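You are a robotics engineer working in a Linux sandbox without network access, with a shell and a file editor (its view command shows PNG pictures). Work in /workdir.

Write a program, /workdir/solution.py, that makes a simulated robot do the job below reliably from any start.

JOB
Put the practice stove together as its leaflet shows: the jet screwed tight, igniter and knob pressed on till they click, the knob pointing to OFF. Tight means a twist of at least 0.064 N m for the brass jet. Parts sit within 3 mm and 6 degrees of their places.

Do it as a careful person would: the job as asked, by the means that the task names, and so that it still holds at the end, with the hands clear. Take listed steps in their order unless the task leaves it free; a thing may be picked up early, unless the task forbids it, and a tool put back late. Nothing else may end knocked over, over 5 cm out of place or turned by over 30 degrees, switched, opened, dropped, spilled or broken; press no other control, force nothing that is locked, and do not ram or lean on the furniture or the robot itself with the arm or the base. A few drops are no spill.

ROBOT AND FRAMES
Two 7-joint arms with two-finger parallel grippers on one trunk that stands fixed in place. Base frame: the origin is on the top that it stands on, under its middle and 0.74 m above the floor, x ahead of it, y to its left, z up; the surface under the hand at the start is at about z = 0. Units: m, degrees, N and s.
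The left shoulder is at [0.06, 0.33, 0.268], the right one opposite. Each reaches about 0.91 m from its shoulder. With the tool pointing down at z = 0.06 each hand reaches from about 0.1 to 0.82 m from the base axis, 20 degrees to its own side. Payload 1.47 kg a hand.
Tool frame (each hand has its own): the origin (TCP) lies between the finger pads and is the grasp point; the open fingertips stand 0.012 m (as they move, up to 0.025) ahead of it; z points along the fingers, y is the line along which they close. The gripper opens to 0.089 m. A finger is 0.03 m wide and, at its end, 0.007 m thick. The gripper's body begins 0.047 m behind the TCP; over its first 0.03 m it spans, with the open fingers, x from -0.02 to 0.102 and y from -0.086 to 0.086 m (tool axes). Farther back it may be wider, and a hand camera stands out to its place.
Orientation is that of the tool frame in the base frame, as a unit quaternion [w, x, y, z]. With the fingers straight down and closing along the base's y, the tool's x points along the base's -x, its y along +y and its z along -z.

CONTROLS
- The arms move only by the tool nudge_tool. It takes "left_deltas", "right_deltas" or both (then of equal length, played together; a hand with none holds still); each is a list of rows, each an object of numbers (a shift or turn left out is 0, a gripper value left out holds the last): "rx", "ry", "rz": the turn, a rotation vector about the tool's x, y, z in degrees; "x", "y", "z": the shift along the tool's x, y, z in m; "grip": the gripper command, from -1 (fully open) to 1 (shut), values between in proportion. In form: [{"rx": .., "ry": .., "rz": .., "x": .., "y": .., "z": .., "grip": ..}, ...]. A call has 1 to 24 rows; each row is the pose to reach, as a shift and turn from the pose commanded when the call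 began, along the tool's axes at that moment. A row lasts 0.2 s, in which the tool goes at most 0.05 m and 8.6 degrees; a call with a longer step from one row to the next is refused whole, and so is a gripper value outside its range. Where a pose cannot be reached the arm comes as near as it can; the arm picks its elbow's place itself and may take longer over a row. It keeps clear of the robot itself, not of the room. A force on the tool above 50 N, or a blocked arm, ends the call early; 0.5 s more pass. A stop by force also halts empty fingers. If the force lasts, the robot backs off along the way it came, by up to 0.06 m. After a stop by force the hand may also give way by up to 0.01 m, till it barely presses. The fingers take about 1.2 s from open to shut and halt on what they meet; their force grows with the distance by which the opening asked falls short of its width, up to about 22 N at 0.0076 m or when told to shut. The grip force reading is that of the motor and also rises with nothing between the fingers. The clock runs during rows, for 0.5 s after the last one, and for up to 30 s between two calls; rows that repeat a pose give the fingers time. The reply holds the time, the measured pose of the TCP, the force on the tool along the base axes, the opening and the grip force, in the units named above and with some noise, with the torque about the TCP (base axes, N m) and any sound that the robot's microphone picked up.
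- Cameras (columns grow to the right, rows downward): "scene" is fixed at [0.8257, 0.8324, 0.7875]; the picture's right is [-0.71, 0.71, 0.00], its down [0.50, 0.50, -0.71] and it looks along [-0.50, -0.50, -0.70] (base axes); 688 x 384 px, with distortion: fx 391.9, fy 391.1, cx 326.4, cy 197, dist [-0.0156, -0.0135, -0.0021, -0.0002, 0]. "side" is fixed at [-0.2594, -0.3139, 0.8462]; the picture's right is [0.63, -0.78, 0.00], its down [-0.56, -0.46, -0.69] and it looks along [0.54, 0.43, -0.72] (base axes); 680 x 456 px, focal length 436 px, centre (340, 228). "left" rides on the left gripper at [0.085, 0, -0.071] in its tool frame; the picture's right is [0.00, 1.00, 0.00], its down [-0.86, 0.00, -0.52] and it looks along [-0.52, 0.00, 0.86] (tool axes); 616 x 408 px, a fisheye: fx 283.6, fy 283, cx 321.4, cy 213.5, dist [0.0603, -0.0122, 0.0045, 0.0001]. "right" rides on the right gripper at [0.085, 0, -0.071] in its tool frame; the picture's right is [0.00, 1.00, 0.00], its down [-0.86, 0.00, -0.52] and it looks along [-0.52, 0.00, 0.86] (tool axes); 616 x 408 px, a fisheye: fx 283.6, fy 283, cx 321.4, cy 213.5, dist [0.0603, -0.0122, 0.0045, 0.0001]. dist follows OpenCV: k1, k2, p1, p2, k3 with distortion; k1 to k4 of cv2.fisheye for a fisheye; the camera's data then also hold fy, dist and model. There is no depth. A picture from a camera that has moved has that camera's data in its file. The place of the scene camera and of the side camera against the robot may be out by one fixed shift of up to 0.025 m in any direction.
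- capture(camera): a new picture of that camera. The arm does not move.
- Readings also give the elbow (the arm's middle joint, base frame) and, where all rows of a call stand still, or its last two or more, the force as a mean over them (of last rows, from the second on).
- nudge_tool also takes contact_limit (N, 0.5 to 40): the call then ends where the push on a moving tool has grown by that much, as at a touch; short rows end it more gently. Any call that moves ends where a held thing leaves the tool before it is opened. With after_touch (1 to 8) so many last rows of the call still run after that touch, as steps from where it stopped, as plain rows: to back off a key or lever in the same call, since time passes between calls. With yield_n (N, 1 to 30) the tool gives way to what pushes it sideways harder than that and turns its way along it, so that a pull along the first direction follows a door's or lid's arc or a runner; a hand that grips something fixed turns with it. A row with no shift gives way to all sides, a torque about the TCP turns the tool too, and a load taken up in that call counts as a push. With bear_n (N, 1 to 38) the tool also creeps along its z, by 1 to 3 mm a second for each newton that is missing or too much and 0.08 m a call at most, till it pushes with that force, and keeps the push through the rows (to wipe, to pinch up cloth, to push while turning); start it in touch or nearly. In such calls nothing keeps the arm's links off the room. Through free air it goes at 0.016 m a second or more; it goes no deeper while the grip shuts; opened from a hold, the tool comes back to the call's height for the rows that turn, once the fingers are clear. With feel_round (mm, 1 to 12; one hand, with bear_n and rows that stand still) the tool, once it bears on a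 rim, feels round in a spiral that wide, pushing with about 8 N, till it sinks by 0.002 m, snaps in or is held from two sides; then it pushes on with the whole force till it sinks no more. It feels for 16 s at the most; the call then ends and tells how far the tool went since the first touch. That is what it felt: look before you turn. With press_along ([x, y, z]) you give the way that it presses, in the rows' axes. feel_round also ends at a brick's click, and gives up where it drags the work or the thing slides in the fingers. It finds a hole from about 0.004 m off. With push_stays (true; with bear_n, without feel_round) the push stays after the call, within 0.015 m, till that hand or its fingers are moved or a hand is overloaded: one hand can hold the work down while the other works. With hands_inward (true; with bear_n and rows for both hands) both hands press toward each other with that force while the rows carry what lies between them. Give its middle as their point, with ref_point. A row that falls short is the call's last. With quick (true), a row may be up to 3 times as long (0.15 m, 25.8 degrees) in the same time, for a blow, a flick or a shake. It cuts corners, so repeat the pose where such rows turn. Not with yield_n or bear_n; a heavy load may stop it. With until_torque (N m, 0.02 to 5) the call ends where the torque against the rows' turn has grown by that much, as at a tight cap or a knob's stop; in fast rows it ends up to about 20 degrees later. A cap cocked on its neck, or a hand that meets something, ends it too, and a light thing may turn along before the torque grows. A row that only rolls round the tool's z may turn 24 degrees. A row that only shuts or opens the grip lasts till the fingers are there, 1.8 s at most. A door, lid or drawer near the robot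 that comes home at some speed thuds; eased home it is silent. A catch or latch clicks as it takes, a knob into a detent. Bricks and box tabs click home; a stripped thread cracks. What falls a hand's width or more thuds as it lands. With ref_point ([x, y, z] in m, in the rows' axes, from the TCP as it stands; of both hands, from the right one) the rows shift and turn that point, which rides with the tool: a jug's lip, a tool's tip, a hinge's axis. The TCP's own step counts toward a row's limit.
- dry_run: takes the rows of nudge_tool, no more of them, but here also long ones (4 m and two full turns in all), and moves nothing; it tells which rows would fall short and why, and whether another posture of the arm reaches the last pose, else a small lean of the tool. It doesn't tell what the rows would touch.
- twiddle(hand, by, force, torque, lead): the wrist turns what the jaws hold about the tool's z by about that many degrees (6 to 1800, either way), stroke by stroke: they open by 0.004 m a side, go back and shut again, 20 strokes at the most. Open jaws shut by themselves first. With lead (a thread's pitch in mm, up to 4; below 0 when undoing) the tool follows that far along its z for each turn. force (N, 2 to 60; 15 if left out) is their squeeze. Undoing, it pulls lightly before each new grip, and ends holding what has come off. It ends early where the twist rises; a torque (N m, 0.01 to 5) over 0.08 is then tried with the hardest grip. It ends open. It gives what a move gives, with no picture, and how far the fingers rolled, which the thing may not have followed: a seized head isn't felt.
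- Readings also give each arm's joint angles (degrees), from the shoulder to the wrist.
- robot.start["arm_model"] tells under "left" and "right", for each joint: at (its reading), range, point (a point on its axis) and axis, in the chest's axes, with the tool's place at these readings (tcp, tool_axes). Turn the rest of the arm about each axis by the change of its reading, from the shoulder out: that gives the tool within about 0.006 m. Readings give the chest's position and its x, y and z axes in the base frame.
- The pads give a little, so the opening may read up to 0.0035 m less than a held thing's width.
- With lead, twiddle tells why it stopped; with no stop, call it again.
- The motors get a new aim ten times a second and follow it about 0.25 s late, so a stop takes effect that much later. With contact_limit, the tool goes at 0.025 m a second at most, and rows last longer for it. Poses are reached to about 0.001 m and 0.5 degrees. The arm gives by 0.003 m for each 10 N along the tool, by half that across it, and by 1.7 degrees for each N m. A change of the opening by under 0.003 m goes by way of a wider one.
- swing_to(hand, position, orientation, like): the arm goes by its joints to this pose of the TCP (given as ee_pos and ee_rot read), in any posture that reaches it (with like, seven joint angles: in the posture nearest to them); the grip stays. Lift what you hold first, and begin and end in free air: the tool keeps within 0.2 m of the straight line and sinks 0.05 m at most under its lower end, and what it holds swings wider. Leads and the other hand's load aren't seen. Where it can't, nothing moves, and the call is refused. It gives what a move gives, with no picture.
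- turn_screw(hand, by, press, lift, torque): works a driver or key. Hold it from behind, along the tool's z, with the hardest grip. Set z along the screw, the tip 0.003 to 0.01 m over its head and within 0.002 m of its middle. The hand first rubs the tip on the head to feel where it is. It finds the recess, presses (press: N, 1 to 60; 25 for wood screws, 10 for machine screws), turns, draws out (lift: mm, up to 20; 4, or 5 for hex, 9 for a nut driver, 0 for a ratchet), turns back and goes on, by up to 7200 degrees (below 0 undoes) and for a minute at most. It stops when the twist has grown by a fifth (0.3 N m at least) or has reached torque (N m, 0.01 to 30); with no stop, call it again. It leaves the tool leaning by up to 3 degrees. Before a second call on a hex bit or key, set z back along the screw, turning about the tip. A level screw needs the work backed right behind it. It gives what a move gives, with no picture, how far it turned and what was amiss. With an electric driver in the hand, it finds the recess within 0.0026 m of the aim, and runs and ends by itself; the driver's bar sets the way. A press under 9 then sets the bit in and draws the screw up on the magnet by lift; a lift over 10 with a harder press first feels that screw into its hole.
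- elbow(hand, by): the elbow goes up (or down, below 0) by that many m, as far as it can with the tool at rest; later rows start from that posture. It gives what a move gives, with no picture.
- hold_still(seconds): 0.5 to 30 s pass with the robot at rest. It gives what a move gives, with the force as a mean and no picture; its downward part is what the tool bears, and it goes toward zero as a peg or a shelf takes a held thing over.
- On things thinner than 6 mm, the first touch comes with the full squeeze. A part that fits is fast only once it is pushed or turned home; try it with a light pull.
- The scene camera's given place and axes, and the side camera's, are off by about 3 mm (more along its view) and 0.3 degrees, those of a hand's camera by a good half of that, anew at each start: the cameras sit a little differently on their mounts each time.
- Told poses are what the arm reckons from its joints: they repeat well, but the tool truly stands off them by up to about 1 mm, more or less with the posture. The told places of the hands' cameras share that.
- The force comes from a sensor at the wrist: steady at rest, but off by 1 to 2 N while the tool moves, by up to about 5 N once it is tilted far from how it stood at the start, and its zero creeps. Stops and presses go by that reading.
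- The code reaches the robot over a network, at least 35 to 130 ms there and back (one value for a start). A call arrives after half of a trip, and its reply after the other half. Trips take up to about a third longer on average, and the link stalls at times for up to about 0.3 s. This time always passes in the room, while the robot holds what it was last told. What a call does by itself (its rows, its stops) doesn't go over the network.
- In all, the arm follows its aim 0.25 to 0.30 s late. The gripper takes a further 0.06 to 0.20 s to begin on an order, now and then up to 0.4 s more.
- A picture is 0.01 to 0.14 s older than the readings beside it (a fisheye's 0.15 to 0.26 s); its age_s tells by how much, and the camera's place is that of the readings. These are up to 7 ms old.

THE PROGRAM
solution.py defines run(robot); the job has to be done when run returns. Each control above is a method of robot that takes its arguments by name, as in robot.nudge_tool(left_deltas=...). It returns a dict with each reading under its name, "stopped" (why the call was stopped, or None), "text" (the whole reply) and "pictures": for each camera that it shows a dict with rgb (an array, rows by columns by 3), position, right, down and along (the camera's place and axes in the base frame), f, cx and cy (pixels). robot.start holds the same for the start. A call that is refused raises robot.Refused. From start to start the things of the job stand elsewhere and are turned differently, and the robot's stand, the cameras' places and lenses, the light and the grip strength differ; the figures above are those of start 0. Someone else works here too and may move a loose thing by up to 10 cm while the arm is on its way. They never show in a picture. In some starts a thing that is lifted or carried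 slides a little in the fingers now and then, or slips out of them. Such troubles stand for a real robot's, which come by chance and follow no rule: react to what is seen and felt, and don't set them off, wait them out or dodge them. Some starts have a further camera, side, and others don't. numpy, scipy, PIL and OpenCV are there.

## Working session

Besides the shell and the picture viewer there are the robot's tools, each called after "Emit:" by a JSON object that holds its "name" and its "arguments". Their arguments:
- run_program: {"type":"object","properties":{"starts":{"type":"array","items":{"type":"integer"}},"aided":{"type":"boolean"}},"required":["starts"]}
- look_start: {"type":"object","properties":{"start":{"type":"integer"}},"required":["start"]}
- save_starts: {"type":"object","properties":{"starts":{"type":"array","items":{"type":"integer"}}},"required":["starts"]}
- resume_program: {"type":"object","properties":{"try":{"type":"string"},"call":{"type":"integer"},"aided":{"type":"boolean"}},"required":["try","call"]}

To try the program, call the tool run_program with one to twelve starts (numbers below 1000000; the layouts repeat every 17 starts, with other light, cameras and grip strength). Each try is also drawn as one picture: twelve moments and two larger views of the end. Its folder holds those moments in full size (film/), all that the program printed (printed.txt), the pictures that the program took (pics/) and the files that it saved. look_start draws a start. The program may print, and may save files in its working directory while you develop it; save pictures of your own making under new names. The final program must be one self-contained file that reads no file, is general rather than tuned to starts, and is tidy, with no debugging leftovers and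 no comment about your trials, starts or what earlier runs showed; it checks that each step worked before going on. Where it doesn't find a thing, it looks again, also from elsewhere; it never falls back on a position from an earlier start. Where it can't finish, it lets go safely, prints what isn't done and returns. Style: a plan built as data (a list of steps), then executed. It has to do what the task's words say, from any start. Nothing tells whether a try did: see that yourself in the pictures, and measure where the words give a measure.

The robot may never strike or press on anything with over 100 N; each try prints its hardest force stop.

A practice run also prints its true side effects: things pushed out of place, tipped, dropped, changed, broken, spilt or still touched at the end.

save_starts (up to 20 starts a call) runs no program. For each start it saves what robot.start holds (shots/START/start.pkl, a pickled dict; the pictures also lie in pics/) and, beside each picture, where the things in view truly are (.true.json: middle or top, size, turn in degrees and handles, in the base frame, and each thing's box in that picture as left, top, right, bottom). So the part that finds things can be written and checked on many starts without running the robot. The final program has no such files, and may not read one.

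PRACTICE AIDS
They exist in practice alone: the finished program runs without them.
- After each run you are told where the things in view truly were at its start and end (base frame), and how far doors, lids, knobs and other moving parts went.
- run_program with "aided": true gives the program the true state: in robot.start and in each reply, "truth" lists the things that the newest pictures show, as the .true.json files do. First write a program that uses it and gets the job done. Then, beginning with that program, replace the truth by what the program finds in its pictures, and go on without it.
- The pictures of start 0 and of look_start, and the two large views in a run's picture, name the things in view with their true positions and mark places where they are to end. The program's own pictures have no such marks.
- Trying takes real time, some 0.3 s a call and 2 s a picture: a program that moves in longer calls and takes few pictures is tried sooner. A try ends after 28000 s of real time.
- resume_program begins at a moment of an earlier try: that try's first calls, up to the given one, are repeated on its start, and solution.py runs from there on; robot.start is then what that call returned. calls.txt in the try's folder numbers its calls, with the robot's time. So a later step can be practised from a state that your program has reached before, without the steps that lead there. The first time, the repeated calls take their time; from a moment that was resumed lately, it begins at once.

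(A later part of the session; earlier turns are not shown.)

```bash
cd /workdir; cat src/50_things.py
```

```text
# ---------------------------------------------------------------- the things (shapes in mm)

MM = 0.001


def turned(*profile, tone=None, **how):
    return Piece(MM * lathe(*profile, count=48), tone, **how)


def rim(radius, height, tone):
    return turned((radius, height), tone=tone, solid=False)


def slab(xs, ys, zs, tone=None, **how):
    return Piece(MM * box(xs, ys, zs), tone, **how)


def prism(corners, ys, tone=None, **how):
    """A flat piece with these (x, z) corners."""
    return Piece(MM * np.array([(x, y, z) for x, z in corners for y in ys], float), tone, **how)


def placed(pose, pieces):
    return [replace(piece, points=apply(pose, piece.points)) for piece in pieces]


def border(points, margin, height, count=20):
    """Even spots round the outline that the points have from above."""
    grown = (points[:, None, :2] + circle(margin, 0, count=16)[:, :2]).reshape(-1, 2)
    hull = cv2.convexHull(grown.astype(np.float32))[:, 0]
    hull = np.vstack([hull, hull[:1]])
    ends = np.r_[0, np.cumsum(norm(np.diff(hull, axis=0), axis=1))]
    along = np.linspace(0, ends[-1], count, endpoint=False)
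    return np.c_[np.interp(along, ends, hull[:, 0]), np.interp(along, ends, hull[:, 1]), np.full(count, height)]


@dataclass
class Fixture:
    """A thing that stays where it is: the colours that spots on it show, its outlines, and the room it takes."""
    name: str
    spots: list
    pieces: list
    blocks: list

    def solids(self, pose):
        return [Solid.block(pose @ place, *(MM * np.array(extent))) for place, extent in self.blocks]


# The stove's frame lies under the burner's middle; x runs from the spindle toward the OFF mark.
STOVE_HEIGHT = 0.07
STOVE_TOP = ((-112, 112), (-196, 112))
SOCKETS = [upright(yaw=45 + 90 * number) @ upright(0.112, z=STOVE_HEIGHT, yaw=180) for number in range(4)]
STOVE = Fixture(
    "stove",
    [("pale", MM * box((-100, -35, 35, 100), (-185, -120, -30, 30, 102), (70,))),
     ("black", np.array([apply(socket, (0, 0, 0.016)) for socket in SOCKETS])),
     ("not pale", border(MM * box(*STOVE_TOP, (0,)), 0.02, 0.05, 30))],
    [*(placed(socket, [slab((-14.35, 14.35), (-8.35, 8.35), (0, 23.4), "dark", lowest=0.074)])[0] for socket in SOCKETS),
     Piece(MM * np.array([(21.5, -150, 70), (29, -146, 70), (29, -154, 70)]), "red")],
    [(upright(), (*STOVE_TOP, (0, 70))), (upright(), ((-9, 9), (-224, -196), (20, 50))),
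     *((socket, ((-14.4, 14.4), (-8.4, 8.4), (0, 23.4))) for socket in SOCKETS)])

# The leaflet's frame lies under the middle of its lower edge; it leans back along x.
LEAFLET_LEAN = frame(rotation=spin((0, 27, 0)))
LEAFLET = Fixture(
    "leaflet",
    [("pale", apply(LEAFLET_LEAN, MM * box((0,), np.linspace(-200, 200, 6), (10, 100, 200, 288)))),
     ("not table", MM * np.r_[box((8,), np.linspace(-202, 202, 8), (0,)), box((70, 130, 185), (-202, 202), (0,))]),
     ("table", MM * box((-8,), np.linspace(-200, 200, 8), (0,))),
     ("table", MM * box((0, 30, 60), (-220, 220), (0,)))],
    placed(LEAFLET_LEAN, [slab((0,), (-210, 210), (0, 297), "light")]),
    [(LEAFLET_LEAN, ((0, 6), (-210, 210), (0, 297))), (upright(), ((0, 193), (-210, 210), (0, 4))),
     (upright(), ((100, 193), (-210, 210), (0, 200)))])

# Spots near the edge of the stove's top, where a level hand can stand a part up.
LEDGES = MM * np.r_[box((-88, 88), (-172, -125, 0), (70,)), box((-45, 45), (-172,), (70,)), [(0, 88, 70)]]

# The holder's x runs along the prongs' arms.
SLOTS = [frame((-0.025, y, 0.008), spin((0, 2, 0))) for y in (-0.075, -0.025, 0.025, 0.075)]
HOLDER = Fixture(
    "prong holder",
    [("wood", MM * np.r_[box((0, 35), (-93, -50, 0, 50, 93), (8,)), box((-24,), (-93, -50, 0, 50, 93), (32,))]),
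     ("not wood", border(MM * box((-45, 45), (-100, 100), (0,)), 0.012, 0.012))],
    [], [(upright(), ((-45, 45), (-100, 100), (0, 6))), (upright(), ((-45, -5), (-100, 100), (0, 34)))])


@dataclass
class Hold:
    """The pads hold a part where it has this width: out from its axis by reach, with the fingertips at the
    height tips and the tool turned by one of the turns.

    A hold from the side has a pitch, goes deeper by depth, may stop the part short of its seat, and may be rolled."""
    width: float
    tips: float
    reach: float = 0.0
    turns: tuple = (0,)
    pitch: float = 0.0
    depth: float = 0.0
    short: float = 0.0
    roll: float = 0.0


@dataclass(eq=False)
class Part:
    """A loose part, in a frame at the middle of its foot.

    core holds points inside its material, bulk the drums (radius, height) and blocks that it fills, and bore the
    radius of its hole. It looks the same after a turn by symmetry degrees (0 if it is round); marks show its turn.
    The first of its holds serves to mount it, the others to fetch it out of a tight place, and its side_holds to
    take it where it has fallen over. rests are the ways it lies on a level top."""
    colour: str
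    pieces: list
    core: np.ndarray
    bulk: list
    holds: list
    side_holds: list = field(default_factory=list)
    rests: list = field(default_factory=lambda: [upright()])
    bore: float = 0.0
    symmetry: int = 0
    marks: list = field(default_factory=list)

    @property
    def corners(self):
        return np.vstack([piece.points for piece in self.pieces])

    @property
    def middle(self):
        return (self.corners.min(0) + self.corners.max(0)) / 2

    @property
    def radius(self):
        return norm(self.corners - self.middle, axis=1).max()

    @property
    def alike(self):
        return [upright(yaw=yaw) for yaw in range(0, 360, self.symmetry or 30)]

    def settled(self, pose):
        """Of the poses that look like this one, the one whose x points down the most."""
        yaw = np.degrees(np.arctan2(-pose[2, 1], -pose[2, 0])) if tilt_of(pose) > 10 else 0
        return pose @ upright(yaw=self.symmetry * round(yaw / self.symmetry) if self.symmetry else yaw)

    def yaws(self, rest, step):
        """The turns about the upright in which the resting part looks different."""
        return np.arange(0, 360 if tilt_of(rest) > 10 else self.symmetry or 1, step)

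    def spots(self, rest, ground):
        """The colours that show on and round the part as it rests."""
        corners = apply(rest, self.corners)
        height = np.ptp(corners[:, 2])
        margin = min(0.004 + 0.25 * height, 0.013)
        around = border(corners, margin, apply(rest, self.core)[:, 2].mean())
        if self.bore:
            around = np.r_[around, apply(rest, circle(self.bore - margin, height / 2, count=8))]
        return [(self.colour, apply(rest, self.core)), (ground, around),
                *((colour or ground, apply(rest, points)) for colour, points in self.marks)]

    def shell(self):
        """Points a little outside the part."""
        points = self.middle + (self.radius + 0.008) * np.random.default_rng(0).uniform(-1, 1, (6000, 3))
        gap = np.min([solid.distance(points) for solid in self.solids(upright())], axis=0)
        hole = circle(self.bore - 0.008, self.middle[2], count=8 if self.bore else 0)
        return np.r_[points[(gap > 0.004) & (gap < 0.008)][:36], hole]

    def solids(self, pose):
        return [(Solid.drum if len(each) == 2 else Solid.block)(pose, *(MM * np.array(each))) for each in self.bulk]

    def balls(self, tool):
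        """Balls round the part in the frame of the tool that holds it."""
        points = np.unique(np.round(np.r_[self.corners, self.core] / 0.012) * 0.012, axis=0)
        return np.c_[apply(inv(tool), points), np.full(len(points), 0.009)]

    def grips(self, holds, leans=(0,)):
        """Each hold with the tool's pose in the part's frame. A leaning tool holds near the pads' lower corner."""
        grips = []
        for hold, lean in itertools.product(holds, leans):
            aside = 0.0 if self.bore else np.clip(lean / 15, -1, 1) * 0.008
            depth = hold.depth - (FINGER_HALF_WIDTH - abs(aside)) * abs(np.sin(np.radians(lean)))
            leaning = (upright(z=depth, yaw=hold.roll) @ frame(rotation=spin((0, lean, 0)))
                       @ frame((aside, 0, -fingertip(hold.width))))
            grips += [(hold, alike @ tool_pose((hold.reach, 0, hold.tips), turn, hold.pitch) @ leaning)
                      for alike in self.alike for turn in hold.turns]
        return [(hold, grip) for hold, grip in grips
                if all((solid.distance(HAND_BALLS[:, :3]) > HAND_BALLS[:, 3]).all() for solid in self.solids(inv(grip)))]


def on_its_side(radius, middle):
    return frame((-middle, 0, radius), spin((0, 90, 0)))


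ANY_TURN = tuple(range(0, 360, 15))
ACROSS = (90, -90)
IGNITER = Part("white", [turned((6.5, 0), (6.5, 11.4), (3.3, 27.9), tone="any"), turned((1, 27), (1, 34))],
               MM * lathe((3, 3), (3, 9), (2, 15), (0, 23), count=4), [(6.5, 34)],
               [Hold(0.013, 0.007), Hold(0.013, 0.005, turns=(0, 15))], [Hold(0.013, 0.0185, pitch=90, depth=0.0045)],
               [upright(), on_its_side(0.0065, 0.012)])
JET = Part("brass",
           [Piece(MM * np.r_[apply(upright(yaw=30), lathe((8, 0), (8, 10.6), count=6)), lathe((3.1, 16))], "any"),
            rim(3.1, 16, "light")],
           MM * lathe((4, 4), (3, 10), count=6), [(8, 16)],
           [Hold(0.014, 0.003, turns=(90,)), Hold(0.015, 0.003, turns=(0, 15, 30, 45))],
           [Hold(0.015, 0.0185, pitch=90, depth=0.005)], [upright(), on_its_side(0.007, 0.007)], symmetry=60)
DRIP_RING = Part("not table",
                 [rim(88.5, 13.2, "any"), rim(86.3, 13.2, "dark"), rim(65.8, 3.1, "dark"), turned((86, 0), solid=False)],
                 MM * lathe((72, 5), (83, 10), count=16), [(88.5, 13.2)], [Hold(0.003, 0.006, 0.087, ACROSS)], bore=0.066)
CUP = Part("grey",
           [turned((43.7, 0), (43.7, 23.6)), rim(43.7, 23.6, "any"), rim(36.3, 23.6, "any"), rim(13.9, 35.5, "any"),
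            rim(9.5, 35.5, "dark"), slab((40, 57.6), (8.3, 11.7), (0, 11.8), "any", key=True),
            slab((40, 57.6), (-11.7, -8.3), (0, 11.8), "any", key=True)],
           MM * lathe((40, 21), (25, 12), count=12), [(43.7, 23.6), (14, 35.5), ((40, 57.6), (-12, 12), (0, 12))],
           [Hold(0.0275, 0.018, turns=range(90, 271, 30)), Hold(0.0275, 0.018, turns=ANY_TURN)], symmetry=360,
           marks=[("grey", MM * box((50, 53, 56), (-10, 10), (10,))),
                  (None, MM * box((53, 57), (-19, 0, 19), (10,)))])
FLAME_RING = Part("brass", [rim(45.8, 17.2, "any"), rim(30.2, 17.2, "any"), turned((35, 0), (45.8, 6), solid=False)],
                  MM * lathe((34, 13), (42, 13), count=12), [(45.8, 17.2)], [Hold(0.019, 0.009, 0.0365, ACROSS)], bore=0.03)
COVER = Part("black",
             [turned((48.2, 5.8), (48.2, 9.5), tone="any"), rim(25.2, 9.7, "any"), turned((29, 0), solid=False)],
             MM * lathe((30, 8), (44, 8), count=12), [(48.2, 9.7)], [Hold(0.028, 0.005, 0.034, ACROSS)], bore=0.025)
CROWN = Part("brass", [turned((19.8, 0), (19.8, 22), tone="any"), rim(19.8, 22, "any"), rim(12.2, 22, "any")],
             MM * lathe((16, 12), (16, 19), count=10), [(19.8, 22)], [Hold(0.04, 0.014), Hold(0.04, 0.012, turns=(0, 15))],
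             [Hold(0.04, 0.021, pitch=90, depth=0.01)], [upright(), on_its_side(0.0198, 0.011)])
CAP = Part("black", [turned((21.5, 5.7), (21.5, 10.5), (10, 13), tone="dark"), turned((11, 0), solid=False)],
           MM * lathe((8, 8), (17, 8), count=10), [(21.5, 13)], [Hold(0.043, 0.004), Hold(0.043, 0.004, turns=(0, 15))])
PRONG = Part("black",
             [prism([(-10, 0), (10, 0), (10, 73.3), (-4, 73.3), (-10, 66.6)], (-5, 5), "dark"),
              prism([(0, 50.8), (72.4, 66.9), (72.4, 73.3), (0, 73.3)], (-5, 5), "dark")],
             MM * np.r_[box((-5, 5), (0,), (5, 39, 52, 65)), box(np.linspace(16, 70, 6), (0,), (69.5,))],
             [((-10, 10), (-5, 5), (0, 73.3)), ((0, 72.4), (-5, 5), (51, 73.3))],
             [Hold(0.01, 0.045, 0.008, (0, 180)),
              *(Hold(0.01, 0.066, 0.045, (0, 180), pitch, 0.013) for pitch in range(-90, 91, 30)),
              *(Hold(width, z, x, ACROSS, pitch, 0.004, roll=roll) for pitch in (90, -90) for width, z, x, roll
                in ((0.02, 0.005, 0, 0), (0.02, 0.02, 0, 0), (0.02, 0.035, 0, 0), (0.017, 0.065, 0.038, 90),
                    (0.012, 0.067, 0.062, 90)))],
             [*(Hold(0.01, 0.059, 0.012, (0, 180), pitch, 0.013) for pitch in range(-90, 91, 15)),
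              Hold(0.02, 0.0228, 0, ACROSS, -45, -0.0086), Hold(0.02, 0.0288, 0, ACROSS, -60, -0.0035, 0.004),
              Hold(0.02, 0.0288, 0, ACROSS, 60, -0.0035, 0.004), Hold(0.02, 0.033, 0, ACROSS, 90, 0.0045, 0.008)],
             [frame((-0.045, 0, 0.0073), spin((0, 47, 0))), frame((0.037, 0, 0.01), spin((0, -90, 0))),
              *(frame((-0.02, side * 0.05, 0.005), spin((side * 90, 0, 0))) for side in (1, -1))], symmetry=360)
KNOB = Part("red",
            [turned((18.9, 0), (18.9, 7.9), tone="red"),
             prism([(-17.7, 6), (17.7, 6), (17.7, 24.4), (15.5, 26.9), (-15.5, 26.9), (-17.7, 24.4)], (-5.9, 5.9), "red"),
             slab((2.7, 15.9), (-1.7, 1.7), (26.9,), "light", solid=False, key=True)],
            MM * np.r_[circle(14, 5, count=10), box((-14, -7), (-3, 3), (24,))], [(18.9, 26.9)],
            [Hold(0.013, 0.013, turns=(0, 180)), Hold(0.0378, 0.002, turns=ANY_TURN)],
            [Hold(0.0378, 0.0185, 0, ANY_TURN, 90, 0.008)], symmetry=360,
            marks=[("lightest", MM * box((6, 10, 14), (0,), (27,)))])
```

```bash
cd /workdir; cat src/60_bench.py
```

```text
# ---------------------------------------------------------------- keeping track of the things

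TABLE_MIDDLE, TABLE_HALF = (0.3, 0.05), (0.6, 0.85)
# Where each hand's camera looks straight down from: x, y toward the hand's own side, height.
FIRST_LOOKOUTS = [(0.2, 0.52, 0.42), (0.5, 0.42, 0.46), (0.46, 0.12, 0.46), (0.2, 0.1, 0.42)]
OTHER_LOOKOUTS = [(0.02, 0.6, 0.34), (0.33, 0.62, 0.34), (0.58, 0.5, 0.42), (0.35, 0.3, 0.34), (0.42, 0.0, 0.42),
                  (0.14, 0.05, 0.34)]


class Bench:
    """Where the things are, as far as the hands' cameras have shown.

    rough names the parts that were only seen from afar, doubts holds where to look for those that must be found
    anew, and seated the seat of each step that is done."""

    def __init__(self, rig, steps):
        self.rig, self.steps = rig, steps
        self.poses, self.rough, self.doubts, self.seated = {}, set(), {}, {}
        self.table_edges = self.bare_spots = self.bare_room = None

    @property
    def stove(self):
        return self.poses[STOVE.name]

    def note(self, name, shape, pose):
        self.poses[name], self.rig.solids[name] = pose, shape.solids(pose)
        if shape is STOVE:
            for step, seat in self.seated.items():
                self.note(step.name, step.part, pose @ seat)

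    def forget(self, name):
        self.rig.solids.pop(name, None)
        self.rough.discard(name)
        return self.poses.pop(name, None)

    def doubt(self, step, pose):
        """Notes that the part is to be looked for on whatever lies under this pose."""
        place = apply(pose, step.part.middle)
        over_stove = self.rig.solids[STOVE.name][0].distance(place * (1, 1, 0)) <= 0
        self.doubts[step.name] = np.r_[place[:2], min(place[2], 0.11 if over_stove else 0.03)]

    def fixtures(self):
        return [solid for thing in (STOVE, LEAFLET, HOLDER) for solid in self.rig.solids.get(thing.name, [])]

    def free(self, points, margin=0.004, without=()):
        """Which of the points lie clear of all known things."""
        return np.min([solid.distance(points) for solid in TRUNK + self.rig.obstacles(without)], axis=0) > margin

    def relief(self, grid):
        """The height of the known things that a part could come to rest on."""
        return np.max([(solid.distance(grid + solid.pose[2, 3] * UP) < 0.008) * (solid.pose[2, 3] + solid.half[2])
                       for solid in self.rig.obstacles([LEAFLET.name])], axis=0)

    def on_table(self, points):
        return (points[..., :2] @ self.table_edges[:, :2].T + self.table_edges[:, 2]).max(-1) < 0.02

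    def seats(self, step):
        """The step's seats that no other part of the same kind has taken."""
        taken = [seat for other, seat in self.seated.items() if other.part is step.part]
        return [self.stove @ seat for seat in step.seats if all(apart(seat, other) > 0.015 for other in taken)]

    def ledges(self, step):
        spots = apply(self.stove, LEDGES)
        things = [solid for other in self.seated for solid in self.rig.solids[other.name]]
        return [spot for spot in spots if all(solid.distance(spot) > step.part.radius + 0.01 for solid in things)]

    def clear_spots(self, step, near):
        """Free places on the table that one of the hands reaches with ease, the nearest first."""
        radius = step.part.radius
        spots = self.bare_spots[(self.bare_room > radius + 0.02)
                                & self.free(self.bare_spots + 0.02 * UP, radius + 0.06, [step.name])]
        reach = np.min([norm(spots[:, :2] - arm.chain.shoulder[:2], axis=1) for arm in self.rig.arms], axis=0)
        spots = spots[(reach > 0.24) & (reach < 0.5) & (spots[:, 0] > 0.1)]
        chosen = []
        for spot in spots[np.argsort(norm(spots - near, axis=1))]:
            if len(chosen) < 6 and all(norm(spot - other) > 0.07 for other in chosen):
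                chosen.append(spot)
        return chosen

    # Taking pictures

    def look_over(self, lookouts):
        views = []
        for arm in self.rig.arms:
            arm.set_opening(FULL_OPENING)
            for x, y, height in lookouts:
                if arm.go_to_any([camera_aimed(np.array([x, y * arm.side, 0]), height, yaw, 31)
                                  for yaw in range(0, 360, 30)]) is not None:
                    views.append(arm.look())
        return views

    def look_round(self, target, distance, count, arm=None):
        """Views of a point from several sides, by this arm or the nearer one, and by the other if need be."""
        views, arm = [], arm or min(self.rig.arms, key=lambda arm: norm((arm.chain.shoulder - target)[:2]))
        for arm in (arm, arm.other):
            first = yaw_of(arm.pose) + 180
            arm.set_opening(FULL_OPENING)
            for side in (0, 120, -120)[:count]:
                for slack, farther in ((15, 0), (45, 0.06), (90, 0.14)):
                    if arm.go_to_any([camera_aimed(target, distance + farther, first + side + turn, pitch)
                                      for turn in (0, -slack, slack) for pitch in (0, farther * 200)]) is not None:
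                        views.append(arm.look())
                        break
            if len(views) >= min(count, 2):
                return views
        raise Trouble("neither hand gets a view of the place")

    # The first look at everything

    def survey(self):
        """Finds the fixtures, sets both hands' cameras by the stove, and finds the parts."""
        self.rig.solids["unknown"] = [Solid.block(upright(), (0.25, 1), (-1, 1), (0, 0.27))]
        self.rig.call("nudge_tool", **{f"{arm.name}_deltas": arm.rows_to(moved(arm.pose, 0.05 * UP), 0.02)
                                       for arm in self.rig.arms})
        views = self.look_over(FIRST_LOOKOUTS)
        for fixture in (STOVE, LEAFLET, HOLDER):
            if not self.find_fixture(fixture, views):
                views += self.look_over(OTHER_LOOKOUTS)
                if not self.find_fixture(fixture, views):
                    raise Hopeless(f"the {fixture.name} is not to be seen")
        self.forget("unknown")
        for step, slot in zip((step for step in self.steps if step.part is PRONG), SLOTS):
            self.note(step.name, PRONG, self.poses[HOLDER.name] @ slot)
        for arm in reversed(self.rig.arms):
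            self.calibrate(arm)
        self.find_fixture(LEAFLET, views)
        table = Overhead(views, [view.depth(self.rig.obstacles()) for view in views], TABLE_MIDDLE, TABLE_HALF, 0.003)
        room = table.cell * ndimage.distance_transform_edt(table.layer("table", 0) > 0.5)
        self.table_edges = ConvexHull(table.grid[room > 0.02][:, :2]).equations
        self.bare_spots, self.bare_room = table.grid[::10, ::10].reshape(-1, 3), room[::10, ::10].ravel()
        on_table = self.on_table(table.grid)
        for step in sorted(self.steps, key=lambda step: -step.part.radius):
            if step.name not in self.poses:
                score, pose = table.best(step.part.spots(upright(), "table")[:2], (0,),
                                         on_table & self.free(table.grid + 0.01 * UP))
                if score > 0.45:
                    self.note(step.name, step.part, pose)
                    if step.part.marks:
                        self.doubt(step, pose)
        self.rough = set(self.poses)

    def find_fixture(self, fixture, views):
        before = self.forget(fixture.name)
        depths = [view.depth(self.fixtures()) for view in views]
        score, pose = Overhead(views, depths, TABLE_MIDDLE, TABLE_HALF, 0.006).best(fixture.spots, range(0, 360, 3))
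        seen = score > 0.45
        if fixture.pieces:
            found = fit(views, depths, fixture.pieces, pose, (0.005, 0.005, 0, 0, 0, 2))
            pose, seen = found.pose, score > 0.15 and found.support > 0.25
        if seen or before is not None:
            self.note(fixture.name, fixture, pose if seen else before)
        return seen

    def calibrate(self, arm):
        """Measures how the camera sits on the hand, from views of the stove with the hand turned."""
        burner = apply(self.stove, (0, 0, STOVE_HEIGHT))
        views = self.look_round(burner, 0.24, 3, arm) + self.look_round(burner, 0.17, 1, arm)
        views = [view for view in views if view.arm is arm]
        change, support, *_ = solve_outlines(
            views, [view.depth() for view in views], STOVE.pieces,
            lambda change: [inv(view.told @ nudged(change[6:])) @ self.stove @ nudged(change) for view in views],
            (0.004, 0.004, 0, 0.1, 0.1, 2, 0.002, 0.002, 0.002, 0.2, 0.2, 0.2), 10)
        if support < 0.6:
            raise Trouble(f"the {arm.name} camera does not show the stove where it should be")
        arm.mount_error, arm.calibrated = nudged(change[6:]), True
        self.note(STOVE.name, STOVE, self.stove @ upright(*change[:2], yaw=change[5]))

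    # Measuring things whose place is about known

    def silhouettes(self, view, steps):
        """The pixels that these parts cover."""
        return view.fill([apply(self.poses[step.name], piece.points) for step in steps if step.name in self.poses
                          for piece in step.part.pieces], np.eye(4), 2)

    def sight_stove(self, views, held=False):
        prongs = [step for step in self.seated if step.part is PRONG]
        depths = [view.depth(masked=self.silhouettes(view, prongs) | held) for view in views]
        found = fit(views, depths, STOVE.pieces, self.stove, (0.0007, 0.0007, 0, 0, 0, 0.2), 5)
        if found.support > 0.8 and found.count > 60:
            self.note(STOVE.name, STOVE, found.pose)

    def lay_on(self, step, views, depths, pose, spread):
        """Lays the part's outlines on the views; shifts and turns count along the base's axes."""
        part, pieces = step.part, step.part.pieces
        if part is PRONG and tilt_of(pose) < 20:
            pieces = [replace(piece, lowest=0.03) for piece in pieces]
        if part is CAP and norm((pose - self.stove @ step.seats[0])[:3, 3]) < 0.005:
            pieces = [rim(21.5, 10.6, "light")]
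        about = upright(*apply(pose, part.core.mean(0)))
        return max((fit(views, depths, pieces, pose @ upright(yaw=turn), spread, about=about)
                    for turn in ((0, 20, 40) if part is JET else (0,))), key=lambda found: found.support)

    def tinted(self, step, views, depths, pose):
        """The share of the part, as far as it is in view, that shows its colour."""
        tints = np.concatenate([view.tints(step.part.colour, apply(pose, step.part.core), depth)
                                for view, depth in zip(views, depths)])
        return tints.mean() if len(tints) > 3 else 0.5

    def sight(self, step, view):
        """Notes the exact place of a part that was seen from afar; False if it isn't about there."""
        part, pose = step.part, self.poses[step.name]
        rest = inv(upright(*pose[:3, 3], yaw_of(pose))) @ pose
        overhead = Overhead([view], [view.depth(self.fixtures())], pose[:2, 3], np.full(2, part.radius + 0.05), 0.001)
        turns = np.arange(-9, 10, 3) if part is PRONG else part.yaws(rest, 6)
        score, place = overhead.best(part.spots(rest, "not black" if part is PRONG else "table"), yaw_of(pose) + turns,
                                     norm(overhead.grid[..., :2] - pose[:2, 3], axis=-1) < 0.018, pose[2, 3])
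        if score > 0.45:
            self.note(step.name, part, place @ rest)
        self.rough.discard(step.name)
        return self.refine(step, view)

    def refine(self, step, view):
        """Corrects the part's place by a close view; False if the view shows that it isn't there."""
        pose, depths = self.poses[step.name], [view.depth(self.fixtures())]
        spread = (0.002, 0.002, 0, 0, 0, 4 if step.part.symmetry or tilt_of(pose) > 10 else 0)
        found = self.lay_on(step, [view], depths, pose, spread)
        if found.support > 0.5 and found.count > 20:
            self.note(step.name, step.part, found.pose)
        return self.tinted(step, [view], depths, self.poses[step.name]) >= 0.5

    def sits_right(self, step, seat, arm, sides, lenience):
        """Whether views from several sides show the part in its seat, within the step's slack times lenience."""
        part = step.part
        views = self.look_round(apply(self.stove @ seat, part.core.mean(0)), 0.17, sides, arm)
        self.sight_stove(views)
        depths = [view.depth(self.fixtures()) for view in views]
        found = self.lay_on(step, views, depths, self.stove @ seat, (0.002, 0.002, 0.002, 3, 3, 3 if part.symmetry else 0))
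        off = inv(self.stove @ seat) @ found.pose
        shift = apply(off, part.middle) - part.middle
        misses = (norm(shift[:2]), abs(shift[2]), max(tilt_of(off), abs(yaw_of(off)) if part.symmetry else 0))
        return (min(found.support, found.key_support) > 0.35 and self.tinted(step, views, depths, found.pose) > 0.3
                and np.all(np.divide(misses, step.slack) < lenience))

    # Finding a part that may lie anywhere and any way up

    def colour_depths(self, step, views):
        """The views' depths, without the other parts that have this one's colour."""
        others = [other for other in self.steps if other is not step and other.part.colour == step.part.colour]
        return [view.depth(self.fixtures(), self.silhouettes(view, others)) for view in views]

    def guesses(self, step, views, middle, half, cell):
        """Likely poses of the part, as (score, pose, whether it rests flat); only a near search tries all ways up."""
        part, found = step.part, []
        overhead = Overhead(views, self.colour_depths(step, views), middle, half, cell)
        on_table = self.on_table(overhead.grid)
        on_stove = self.rig.solids[STOVE.name][0].distance(overhead.grid + 0.01 * UP) < 0
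        for height, ground, allowed in ((0, "table", on_table), (STOVE_HEIGHT, "pale", on_stove)):
            allowed = allowed & self.free(overhead.grid + (height + 0.01) * UP)
            for rest in part.rests if allowed.any() else ():
                score, place = overhead.best(part.spots(rest, ground), part.yaws(rest, 2000 * cell + 3), allowed, height)
                found.append((score, place @ rest, True))
        if max(half) < 0.3:
            relief = self.relief(overhead.grid)
            for score, pose in overhead.tumble(part.colour, part.core, part.shell(), on_table, relief)[:60]:
                if all(flat or norm(apply(pose, part.middle) - apply(other, part.middle)) > 0.008
                       or norm((pose - other)[:3, 2]) > 0.4 for _, other, flat in found):
                    found.append((score, pose, False))
        return sorted((guess for guess in found if guess[0] > 0.2), key=lambda guess: -guess[0])

    def turned_right(self, part, views, depths, found):
        """The fit of a nearly round part, turned about its axis to where its key pieces show best."""
        if not part.marks or found.key_support > 0.6:
            return found
        pieces = [piece if piece.key else replace(piece, tone=None) for piece in part.pieces]
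        best = max((fit(views, depths, pieces, found.pose @ upright(yaw=yaw), (0, 0, 0, 0, 0, 5), 4)
                    for yaw in range(0, 360, 10)), key=lambda each: each.support * min(1, each.count / 30))
        return replace(found, pose=best.pose, key_support=best.key_support)

    def recognise(self, step, views, place):
        """Notes the part's whole pose if close views show it near this place; plain ways of lying count as likelier."""
        part = step.part
        depths = [view.depth(self.fixtures()) for view in views]
        guesses = self.guesses(step, views, place[:2], np.full(2, part.radius + 0.045), min(0.001 + part.radius / 50, 0.003))
        guesses = [guess for rank, guess in enumerate(guesses) if rank < 8 or guess[2]]
        guesses += [(1, seat, True) for seat in self.seats(step) if norm((seat[:3, 3] - place)) < 0.07]
        found = []
        for _, pose, flat in guesses:
            for spread, bonus in [((0.003, 0.003, 0.003, 6, 6, 6), 0), ((0.003, 0.003, 0, 0, 0, 6), 0.06)][:1 + flat]:
                each = self.lay_on(step, views, depths, pose, spread)
                merit = each.support * self.tinted(step, views, depths, each.pose) * min(1, each.count / 40)
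                if norm((apply(each.pose, part.middle) - place)[:2]) < 0.07:
                    found.append((merit * min(1, 0.5 + each.key_support) + bonus - 0.1 * (tilt_of(each.pose) > 130), each))
        merit, best = max(found, key=lambda each: each[0], default=(0, None))
        if merit > 0.4:
            self.note(step.name, part, part.settled(self.turned_right(part, views, depths, best).pose))
        return step.name in self.poses

    def close_in(self, step, place):
        """Looks for the part from close by, and follows what those views show."""
        for _ in range(3):
            views = self.look_round(place, 0.18 + step.part.radius / 2, 3)
            self.forget(step.name)
            if self.recognise(step, views, place):
                return True
            guesses = self.guesses(step, views, place[:2], (0.22, 0.22), 0.003)
            if not guesses or guesses[0][0] < 0.4:
                return False
            place = apply(guesses[0][1], step.part.middle)
        return False

    def search(self, step, near):
        """Looks for a part round the place where it was last, then over the whole table."""
        if near is not None and self.close_in(step, near):
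            return
        for lookouts in (OTHER_LOOKOUTS, FIRST_LOOKOUTS):
            views = self.look_over(lookouts)
            guesses = self.guesses(step, views, TABLE_MIDDLE, TABLE_HALF, 0.003)[:1]
            for fixture in (STOVE, HOLDER):
                guesses += self.guesses(step, views, self.poses[fixture.name][:2, 3], (0.22, 0.22), 0.003)[:1]
            for _, pose, _ in sorted(guesses, key=lambda guess: -guess[0]):
                if self.close_in(step, apply(pose, step.part.middle)):
                    return
        raise Hopeless(f"the {step.name} is not to be seen")

    def locate(self, step):
        if step.name in self.doubts or step.name not in self.poses:
            self.search(step, self.doubts.get(step.name))
            self.doubts.pop(step.name, None)
```

```bash
cd /workdir; cat src/70_work.py src/90_plan.py
```

```text
# ---------------------------------------------------------------- choosing how to move a part

HOVER = 0.06


@dataclass
class Errand:
    """An arm hovers in a posture, takes a part from source, and brings it by the posture end to goal.

    The fingers come with this opening. planned is the tool's pose in the part's frame, grip the same as it turns out."""
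    arm: Arm
    hold: Hold
    opening: float
    planned: np.ndarray
    source: np.ndarray
    posture: np.ndarray
    end: np.ndarray
    goal: np.ndarray
    to_seat: bool
    grip: np.ndarray = None


class Planner:
    """Finds errands for one step's part, and avoids those that have failed."""

    def __init__(self, bench, step):
        self.rig, self.bench, self.step, self.part = bench.rig, bench, step, step.part
        self.failed, self.wrist_may_flip, self.spare = [], False, 0.0

    def drawback(self, arm, posture, pose, to_seat):
        """A posture counts as worse if it is far off, has been tried in vain, or hides the part from the camera."""
        tried = [each.posture for each in self.failed if each.arm is arm and each.to_seat == to_seat
                 and each.posture[5] * posture[5] > 0 and apart(each.source, pose) < 0.03]
        if len(tried) > 1:
            return np.inf
        sight = np.linspace((arm.chain.pose(posture) @ CAMERA_MOUNT)[:3, 3], pose[:3, 3] + 0.005 * UP, 30)
        blocked = pose[2, 3] < STOVE_HEIGHT / 2 and self.rig.solids[STOVE.name][0].distance(sight).min() < 0.01
        return (np.abs(posture - arm.posture).max() / 300 + 0.7 * blocked
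                + 1.5 * any(np.abs(posture - earlier).max() < 40 for earlier in tried))

    def errands(self, pose, grips, goals_for, to_seat):
        """Ways to take the part at this pose with one of the grips and bring it to one of that grip's goals.

        The handiest come first."""
        stacked = [step.name for step in self.bench.seated if step.central and self.step.central]
        obstacles, found = self.rig.obstacles([self.step.name, *stacked]), []
        for arm, width in itertools.product(self.rig.arms, {hold.width for hold, _ in grips}):
            balls, usable = hand_balls(width + self.spare), [each for each in grips if each[0].width == width]
            picks = [(cost + self.drawback(arm, posture, pose, to_seat), number, posture) for cost, number, posture
                     in arm.options([pose @ grip for _, grip in usable], balls, obstacles, HOVER)]
            weighed = set()
            for cost, number, posture in sorted(picks, key=lambda pick: pick[0]):
                if (number, posture[5] > 0) in weighed or len(weighed) >= (8 if found else 20) or np.isinf(cost):
                    continue
                weighed.add((number, posture[5] > 0))
                hold, grip = usable[number]
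                goals = goals_for(grip)
                ends = arm.options([goal @ grip for goal in goals], balls, obstacles, self.step.entry + 0.035,
                                   None if self.wrist_may_flip else posture[5])
                found += [(cost + more + np.abs(end - posture).max() / 300,
                           Errand(arm, hold, width + self.spare, grip, pose, posture, end, goals[goal], to_seat))
                          for more, goal, end in ends]
        return [errand for _, errand in sorted(found, key=lambda each: each[0])]

    def first_passable(self, errands, leads_on=lambda goal: True):
        """The first of the errands for which the hand finds its way with the part."""
        blocked = []
        for errand in errands:
            if len(blocked) < 4 and not any(errand.posture is posture for posture in blocked) and leads_on(errand.goal):
                balls = np.vstack([hand_balls(errand.hold.width), self.part.balls(errand.planned)])
                if errand.arm.route(errand.posture, errand.end, balls, self.rig.obstacles([self.step.name]),
                                    errand.arm.other.rest):
                    return errand
                blocked.append(errand.posture)
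        return None

    def seats(self, grip):
        """The poses that the part may have on the stove; a ring is held clear of the igniter and the sockets."""
        turns = self.part.alike
        if self.part.bore:
            turns = [upright(yaw=bearing - np.degrees(np.arctan2(grip[1, 3], grip[0, 3]))) for bearing in (90, 180, 270)]
        return [seat @ turn for seat in self.bench.seats(self.step) for turn in turns]

    def onward(self, pose):
        """Errands that bring the part to its seat or, if it has fallen over, stand it up on the stove's edge."""
        part = self.part
        errands = self.errands(pose, part.grips(part.holds[:1]), self.seats, True)
        if not errands and part is PRONG:
            return self.errands(pose, part.grips(part.side_holds), self.seats, True)
        if not errands and tilt_of(pose) > 20:
            ledges = [upright(*spot, yaw) for spot in self.bench.ledges(self.step) for yaw in range(0, 360, 30)]
            return self.errands(pose, part.grips(part.side_holds), lambda _: ledges, False)
        return errands

    def to_better_place(self, pose):
        """An errand to a free place from where the part can go onward."""
        part = self.part
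        goals = [upright(*spot, yaw) @ rest for spot in self.bench.clear_spots(self.step, pose[:3, 3])
                 for yaw in range(0, 360, 60) for rest in part.rests]
        choices = [(holds, leans) for leans in ((0,), (-8, 8, -15, 15), (-22, 22, -30, 30), (-38, 38, -45, 45))
                   for holds in (part.side_holds, part.holds[:1], part.holds[1:])]
        serves = {}

        def leads_on(goal):
            if id(goal) not in serves:
                serves[id(goal)] = bool(self.onward(goal))
            return serves[id(goal)]

        for holds, leans in choices if goals else ():
            errand = self.first_passable(self.errands(pose, part.grips(holds, leans), lambda _: goals, False), leads_on)
            if errand:
                return errand
        return None

    def plan(self):
        """The next errand. Last resorts are to flip the wrist over with the part, and to open the fingers sparingly."""
        pose = self.bench.poses[self.step.name]
        for self.wrist_may_flip, self.spare in ((False, 0.014), (True, 0.014), (True, 0.005)):
            errand = self.first_passable(self.onward(pose)) or self.to_better_place(pose)
            if errand:
                return errand
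        self.failed = []
        raise OutOfReach("neither hand can get at it as it seems to lie")


# ---------------------------------------------------------------- moving a part

ROUNDS = 40
JET_LEAD = 1.25
JET_TORQUE = 0.12
JET_START = 0.0035


class Fitter:
    """Carries out one step, again and again until the part sits right."""

    def __init__(self, bench, step):
        self.rig, self.bench, self.step, self.part = bench.rig, bench, step, step.part
        self.planner, self.errand, self.mounts, self.rounds = Planner(bench, step), None, 0, 0

    def hover(self):
        errand = self.errand = self.planner.plan()
        errand.arm.other.park()
        errand.arm.set_opening(errand.opening)
        if not errand.arm.travel(errand.posture):
            raise Trouble("the hand finds no way to it")
        return errand

    def pick(self):
        """Takes the part and lifts it."""
        bench, step = self.bench, self.step
        if step.name in bench.rough and not bench.sight(step, self.hover().arm.look()):
            raise Missing("it is not where it was")
        errand = self.hover()
        arm, width = errand.arm, errand.hold.width
        arm.move(drawn_back(errand.source @ errand.planned, HOVER))
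        arm.approach(errand.source @ errand.planned)
        if not bench.refine(step, arm.look()):
            raise Missing("it is not where it was")
        errand.source = bench.poses[step.name]
        aim = errand.source @ errand.planned
        short = (aim - arm.pose)[:3, 3] @ aim[:3, 2]
        if short > 0.004:
            raise Trouble("the fingers did not get down to it")
        arm.move(moved(aim, -max(short, 0) * aim[:3, 2]))
        arm.nudge([{"grip": 1}])
        if not max(width - 0.004, 0.001) < arm.opening < width + 0.004:
            raise Missing("the fingers did not close on it")
        off = inv(aim) @ arm.pose
        off[1, 3] *= bool(self.part.bore)
        errand.grip = errand.planned @ off
        bench.forget(step.name)
        arm.take(self.part.balls(errand.grip))
        arm.move(moved(arm.pose, HOVER * UP), 0.01)
        self.measure_grip(arm.look())

    def measure_grip(self, view):
        """Finds how the part now sits between the pads; it may have slid down and turned."""
        errand, loose = self.errand, 1 if self.part.bore else 0.3
        depths = [view.depth(masked=view.fill([piece.points for piece in STOVE.pieces], self.bench.stove, 3))]
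        pads = view.tool @ frame((0, 0, fingertip(errand.hold.width) - 0.005))
        before = view.tool @ inv(errand.grip)
        spread = (0.0012, 0.0005, 0.002, 2 * loose, 2.5, 3 if self.part is CUP else loose)
        fits = [fit([view], depths, self.part.pieces,
                    moved(pads @ frame(rotation=spin((0, turn, 0))) @ inv(pads) @ before, -slide * UP), spread, 6, pads)
                for slide, turn in itertools.product((0, 0.005, 0.01, 0.015, 0.02), (0, -8, 8))]

        def merit(found):
            change = found.pose @ inv(before) @ pads
            shift, turn = (change - pads)[:3, 3], norm(unspin((inv(pads) @ change)[:3, :3]))
            return ((found.support - 0.3) * found.count / max(np.mean([each.count for each in fits]), 1) - turn / 60
                    - abs(shift[2]) / 0.2 - norm(shift[:2]) / 0.03 - max(shift[2] - 0.001, 0) / 0.02)

        best = max(fits, key=merit)
        if best.support > 0.4:
            errand.grip = inv(best.pose) @ view.tool
            errand.arm.load = self.part.balls(errand.grip)

    def bring(self):
        """Carries the part over its goal, and measures there how it is held and where the goal is."""
        errand, arm = self.errand, self.errand.arm

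        def above():
            return moved(errand.goal @ errand.grip, (self.step.entry + 0.035) * UP)

        if not arm.travel(errand.end) and arm.go_to_any([above()]) is None:
            raise Trouble("the hand finds no way with it")
        view = arm.look()
        self.measure_grip(view)
        if errand.to_seat:
            in_stove = inv(self.bench.stove) @ errand.goal
            self.bench.sight_stove([view], view.fill([self.part.corners], view.tool @ inv(errand.grip), 3))
            errand.goal = self.bench.stove @ in_stove
        if norm(unspin(arm.pose[:3, :3].T @ above()[:3, :3])) > 5:
            arm.go_to_any([above()])

    def insert(self, aside):
        """Lowers the part into its seat. Where it lands on a rim it is pushed, then moved round till it sinks."""
        step, arm, seated = self.step, self.errand.arm, self.errand.goal @ self.errand.grip
        entered = seated[2, 3] + step.entered + self.errand.hold.short
        push = {"bear_n": step.force, "press_along": (-arm.pose[2, :3]).tolist()}
        aim = moved(seated, aside * np.cross(seated[:3, 1], UP))
        arm.settle(moved(aim, (step.entry + 0.008) * UP))
        arm.move(moved(aim, step.lowest * UP), 0.0025, contact_limit=3)
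        if arm.pose[2, 3] > entered:
            arm.nudge([{}] * 8, **push)
        if arm.pose[2, 3] > entered or step.catches:
            arm.nudge([{}] * 2, feel_round=3 if step.catches else 5, **push)
        if arm.pose[2, 3] > entered or apart(arm.pose, seated) > 0.012:
            return False
        if not step.fasten and not step.catches and apart(arm.pose, seated) > 0.001:
            arm.move(moved(arm.pose, 0.001 * UP))
            arm.move(frame((*seated[:2, 3], arm.pose[2, 3]), seated[:3, :3]), 0.001, contact_limit=4)
        return True

    def work_in(self):
        arm = self.errand.arm
        for aside in (0, 0.004, -0.004):
            self.bring()
            if self.insert(aside):
                return
            arm.move(moved(arm.pose, (self.step.entry + 0.02) * UP), 0.005)
        raise Trouble("it does not go in")

    def let_go(self, pose):
        """Leaves the part at this pose, which is yet to be checked."""
        arm = self.errand.arm
        opening = arm.opening + (0.006 if self.part.bore else 0.01)
        self.bench.note(self.step.name, self.part, pose)
        self.bench.doubt(self.step, pose)
        arm.take(None)
        arm.set_opening(opening)
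        arm.withdraw(HOVER)
        self.errand = None

    def set_down(self):
        errand = self.errand
        if self.part is PRONG and tilt_of(errand.goal) < 5:
            self.work_in()
        else:
            self.bring()
            errand.arm.settle(moved(errand.goal @ errand.grip, (self.step.entry + 0.008) * UP))
            errand.arm.move(moved(errand.goal @ errand.grip, -0.003 * UP), 0.0025, contact_limit=3)
        self.let_go(errand.goal)

    def mount(self):
        bench, step, errand = self.bench, self.step, self.errand
        seat, self.rig.heard = inv(bench.stove) @ errand.goal, ""
        self.work_in()
        bench.doubt(step, errand.goal)
        if step.fasten:
            step.fasten(errand)
        self.let_go(errand.goal)
        lenience, self.mounts = min(1 + 0.15 * self.mounts, 1.45), self.mounts + 1
        if step.slack and not any(bench.sits_right(step, seat, errand.arm, sides, lenience) for sides in (2, 3)):
            raise (Hopeless if step.fasten else Trouble)(f"the {step.name} does not sit right")
        bench.doubts.pop(step.name)
        bench.seated[step] = seat

    def free_hand(self):
        """After a mishap, puts back what the hand holds, or else lowers it where it is, and draws the hand away."""
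        errand, arm = self.errand, self.errand.arm
        if arm.held_width is None:
            self.errand = None
            arm.set_opening(max(arm.opening, errand.opening))
            arm.withdraw(np.clip(0.2 - arm.pose[2, 3], 0, HOVER))
        elif errand.goal is not errand.source:
            errand.goal, errand.end, errand.to_seat = errand.source, errand.posture, False
            arm.move(moved(arm.pose, np.clip(0.17 - arm.pose[2, 3], 0, HOVER) * UP), 0.01)
            self.set_down()
        else:
            for _ in range(6):
                if arm.move(moved(arm.pose, -0.06 * UP), 0.005, contact_limit=3):
                    break
            self.let_go(arm.pose @ inv(errand.grip))

    def attempt(self):
        self.bench.locate(self.step)
        self.pick()
        if self.errand.to_seat:
            self.mount()
        else:
            self.set_down()

    def learn_from(self, trouble):
        print(f"{self.step.name}: {trouble}")
        if isinstance(trouble, Dropped):
            self.errand.arm.take(None)
            self.bench.doubt(self.step, trouble.tool @ inv(self.errand.grip))
        elif isinstance(trouble, Missing):
            self.bench.doubt(self.step, self.bench.poses[self.step.name])
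        elif self.errand:
            self.planner.failed.append(replace(self.errand))

    def perform(self):
        """True once the part sits right; False if it is out of reach for now."""
        while self.step not in self.bench.seated:
            self.rounds += 1
            if self.rounds > ROUNDS + 3 * bool(self.errand):
                raise Hopeless(f"the {self.step.name} could not be put in place")
            try:
                if self.errand:
                    self.free_hand()
                else:
                    self.attempt()
            except Trouble as trouble:
                self.learn_from(trouble)
                if isinstance(trouble, OutOfReach) and not self.errand:
                    return False
        return True


def press_till_click(errand):
    """Presses until the part has clicked and stays so when let go; each further try grips it a little higher."""
    arm, seated = errand.arm, errand.goal @ errand.planned
    arm.take(None)
    for force in (8, 12, 16):
        arm.nudge([{"grip": 1}])
        arm.nudge([{}] * 5, bear_n=force)
        arm.set_opening(errand.hold.width + 0.01)
        if arm.rig.heard.rfind("snap") > arm.rig.heard.rfind("pop"):
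            return
        arm.move(moved(arm.pose, 0.01 * UP))
        arm.settle(moved(seated, 0.002 * UP))
    raise Trouble("it does not click")


def screw_tight(errand):
    """Takes a new grip that is square on the thread, then turns until the twist rises with the jet right down."""
    arm, seated = errand.arm, errand.goal @ errand.planned
    arm.take(None)
    arm.set_opening(errand.hold.width + 0.008)
    arm.settle(moved(seated, JET_START * UP))
    for _ in range(4):
        reply = arm.rig.call("twiddle", hand=arm.name, by=720, lead=JET_LEAD, torque=JET_TORQUE)
        if "torque asked for" in (reply["stopped"] or ""):
            if arm.pose[2, 3] < seated[2, 3] + 0.002:
                return
            arm.rig.call("twiddle", hand=arm.name, by=-270, lead=-JET_LEAD)
    raise Trouble("it does not come tight")


# ---------------------------------------------------------------- the plan

@dataclass(eq=False)
class Step:
    """A part and the seats that it may take, in the stove's frame.

    It comes straight down from the height entry over the seat, no farther than lowest, and counts as gone in
    below entered. force is the push while it feels for its seat, which it always does if its far side catches
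    without the hand feeling it. It is then looked at, and may be off sideways, in height and in degrees by slack;
    with no slack, it is the fastening that proves its fit."""
    name: str
    part: Part
    seats: list
    entry: float
    entered: float = 0.003
    lowest: float = -0.004
    force: float = 5.0
    catches: bool = False
    slack: tuple = (0.0027, 0.0025, 4.5)
    fasten: object = None

    @property
    def central(self):
        return norm(self.seats[0][:2, 3]) < 0.001


def on_stove(height, x=0.0, y=0.0):
    return [upright(x, y, STOVE_HEIGHT + height)]


PLAN = [
    Step("igniter", IGNITER, on_stove(0, x=0.053), entry=0.012, entered=0.004, force=8, slack=None,
         fasten=press_till_click),
    Step("jet", JET, on_stove(0), entry=0.009, entered=0.006, slack=None, fasten=screw_tight),
    Step("drip ring", DRIP_RING, on_stove(0), entry=0.034, entered=0.007, force=4, catches=True,
         slack=(0.0027, 0.0016, 1.2)),
    Step("burner cup", CUP, on_stove(0), entry=0.034),
    Step("flame ring", FLAME_RING, on_stove(0.018), entry=0.018),
    Step("flame ring cover", COVER, on_stove(0.030), entry=0.008, lowest=0.0015),
    Step("crown", CROWN, on_stove(0.029), entry=0.012, lowest=-0.001),
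    Step("crown cap", CAP, on_stove(0.045), entry=0.008),
    *(Step(f"pan prong {number}", PRONG, SOCKETS, entry=0.026, entered=0.012, lowest=-0.01,
           slack=(0.004, 0.003, 4.5)) for number in (1, 2, 3, 4)),
    Step("knob", KNOB, on_stove(0.002, y=-0.15), entry=0.013, entered=0.005, force=8, fasten=press_till_click),
]


def look_at_everything(bench):
    for _ in range(3):
        try:
            return bench.survey()
        except Trouble as trouble:
            print(trouble)
    raise Hopeless("the things on the table cannot be made out")


def carry_out(plan, bench):
    """Takes the steps in order. Of several like parts, one that is out of reach waits until the others are away."""
    for _, alike in itertools.groupby(plan, lambda step: step.part):
        fitters = [Fitter(bench, step) for step in alike]
        while fitters:
            fitter = fitters.pop(0)
            if not fitter.perform():
                fitters.append(fitter)


def run(robot):
    rig = Rig(robot)
    bench = Bench(rig, PLAN)
    try:
        look_at_everything(bench)
        carry_out(PLAN, bench)
    except Hopeless as reason:
        print(f"Giving up: {reason}")
    for arm in rig.arms:
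        try:
            arm.park()
        except Trouble as trouble:
            print(trouble)
    left = [step.name for step in PLAN if step not in bench.seated]
    print(f"Not done: {', '.join(left)}" if left else "The stove is put together.")
```

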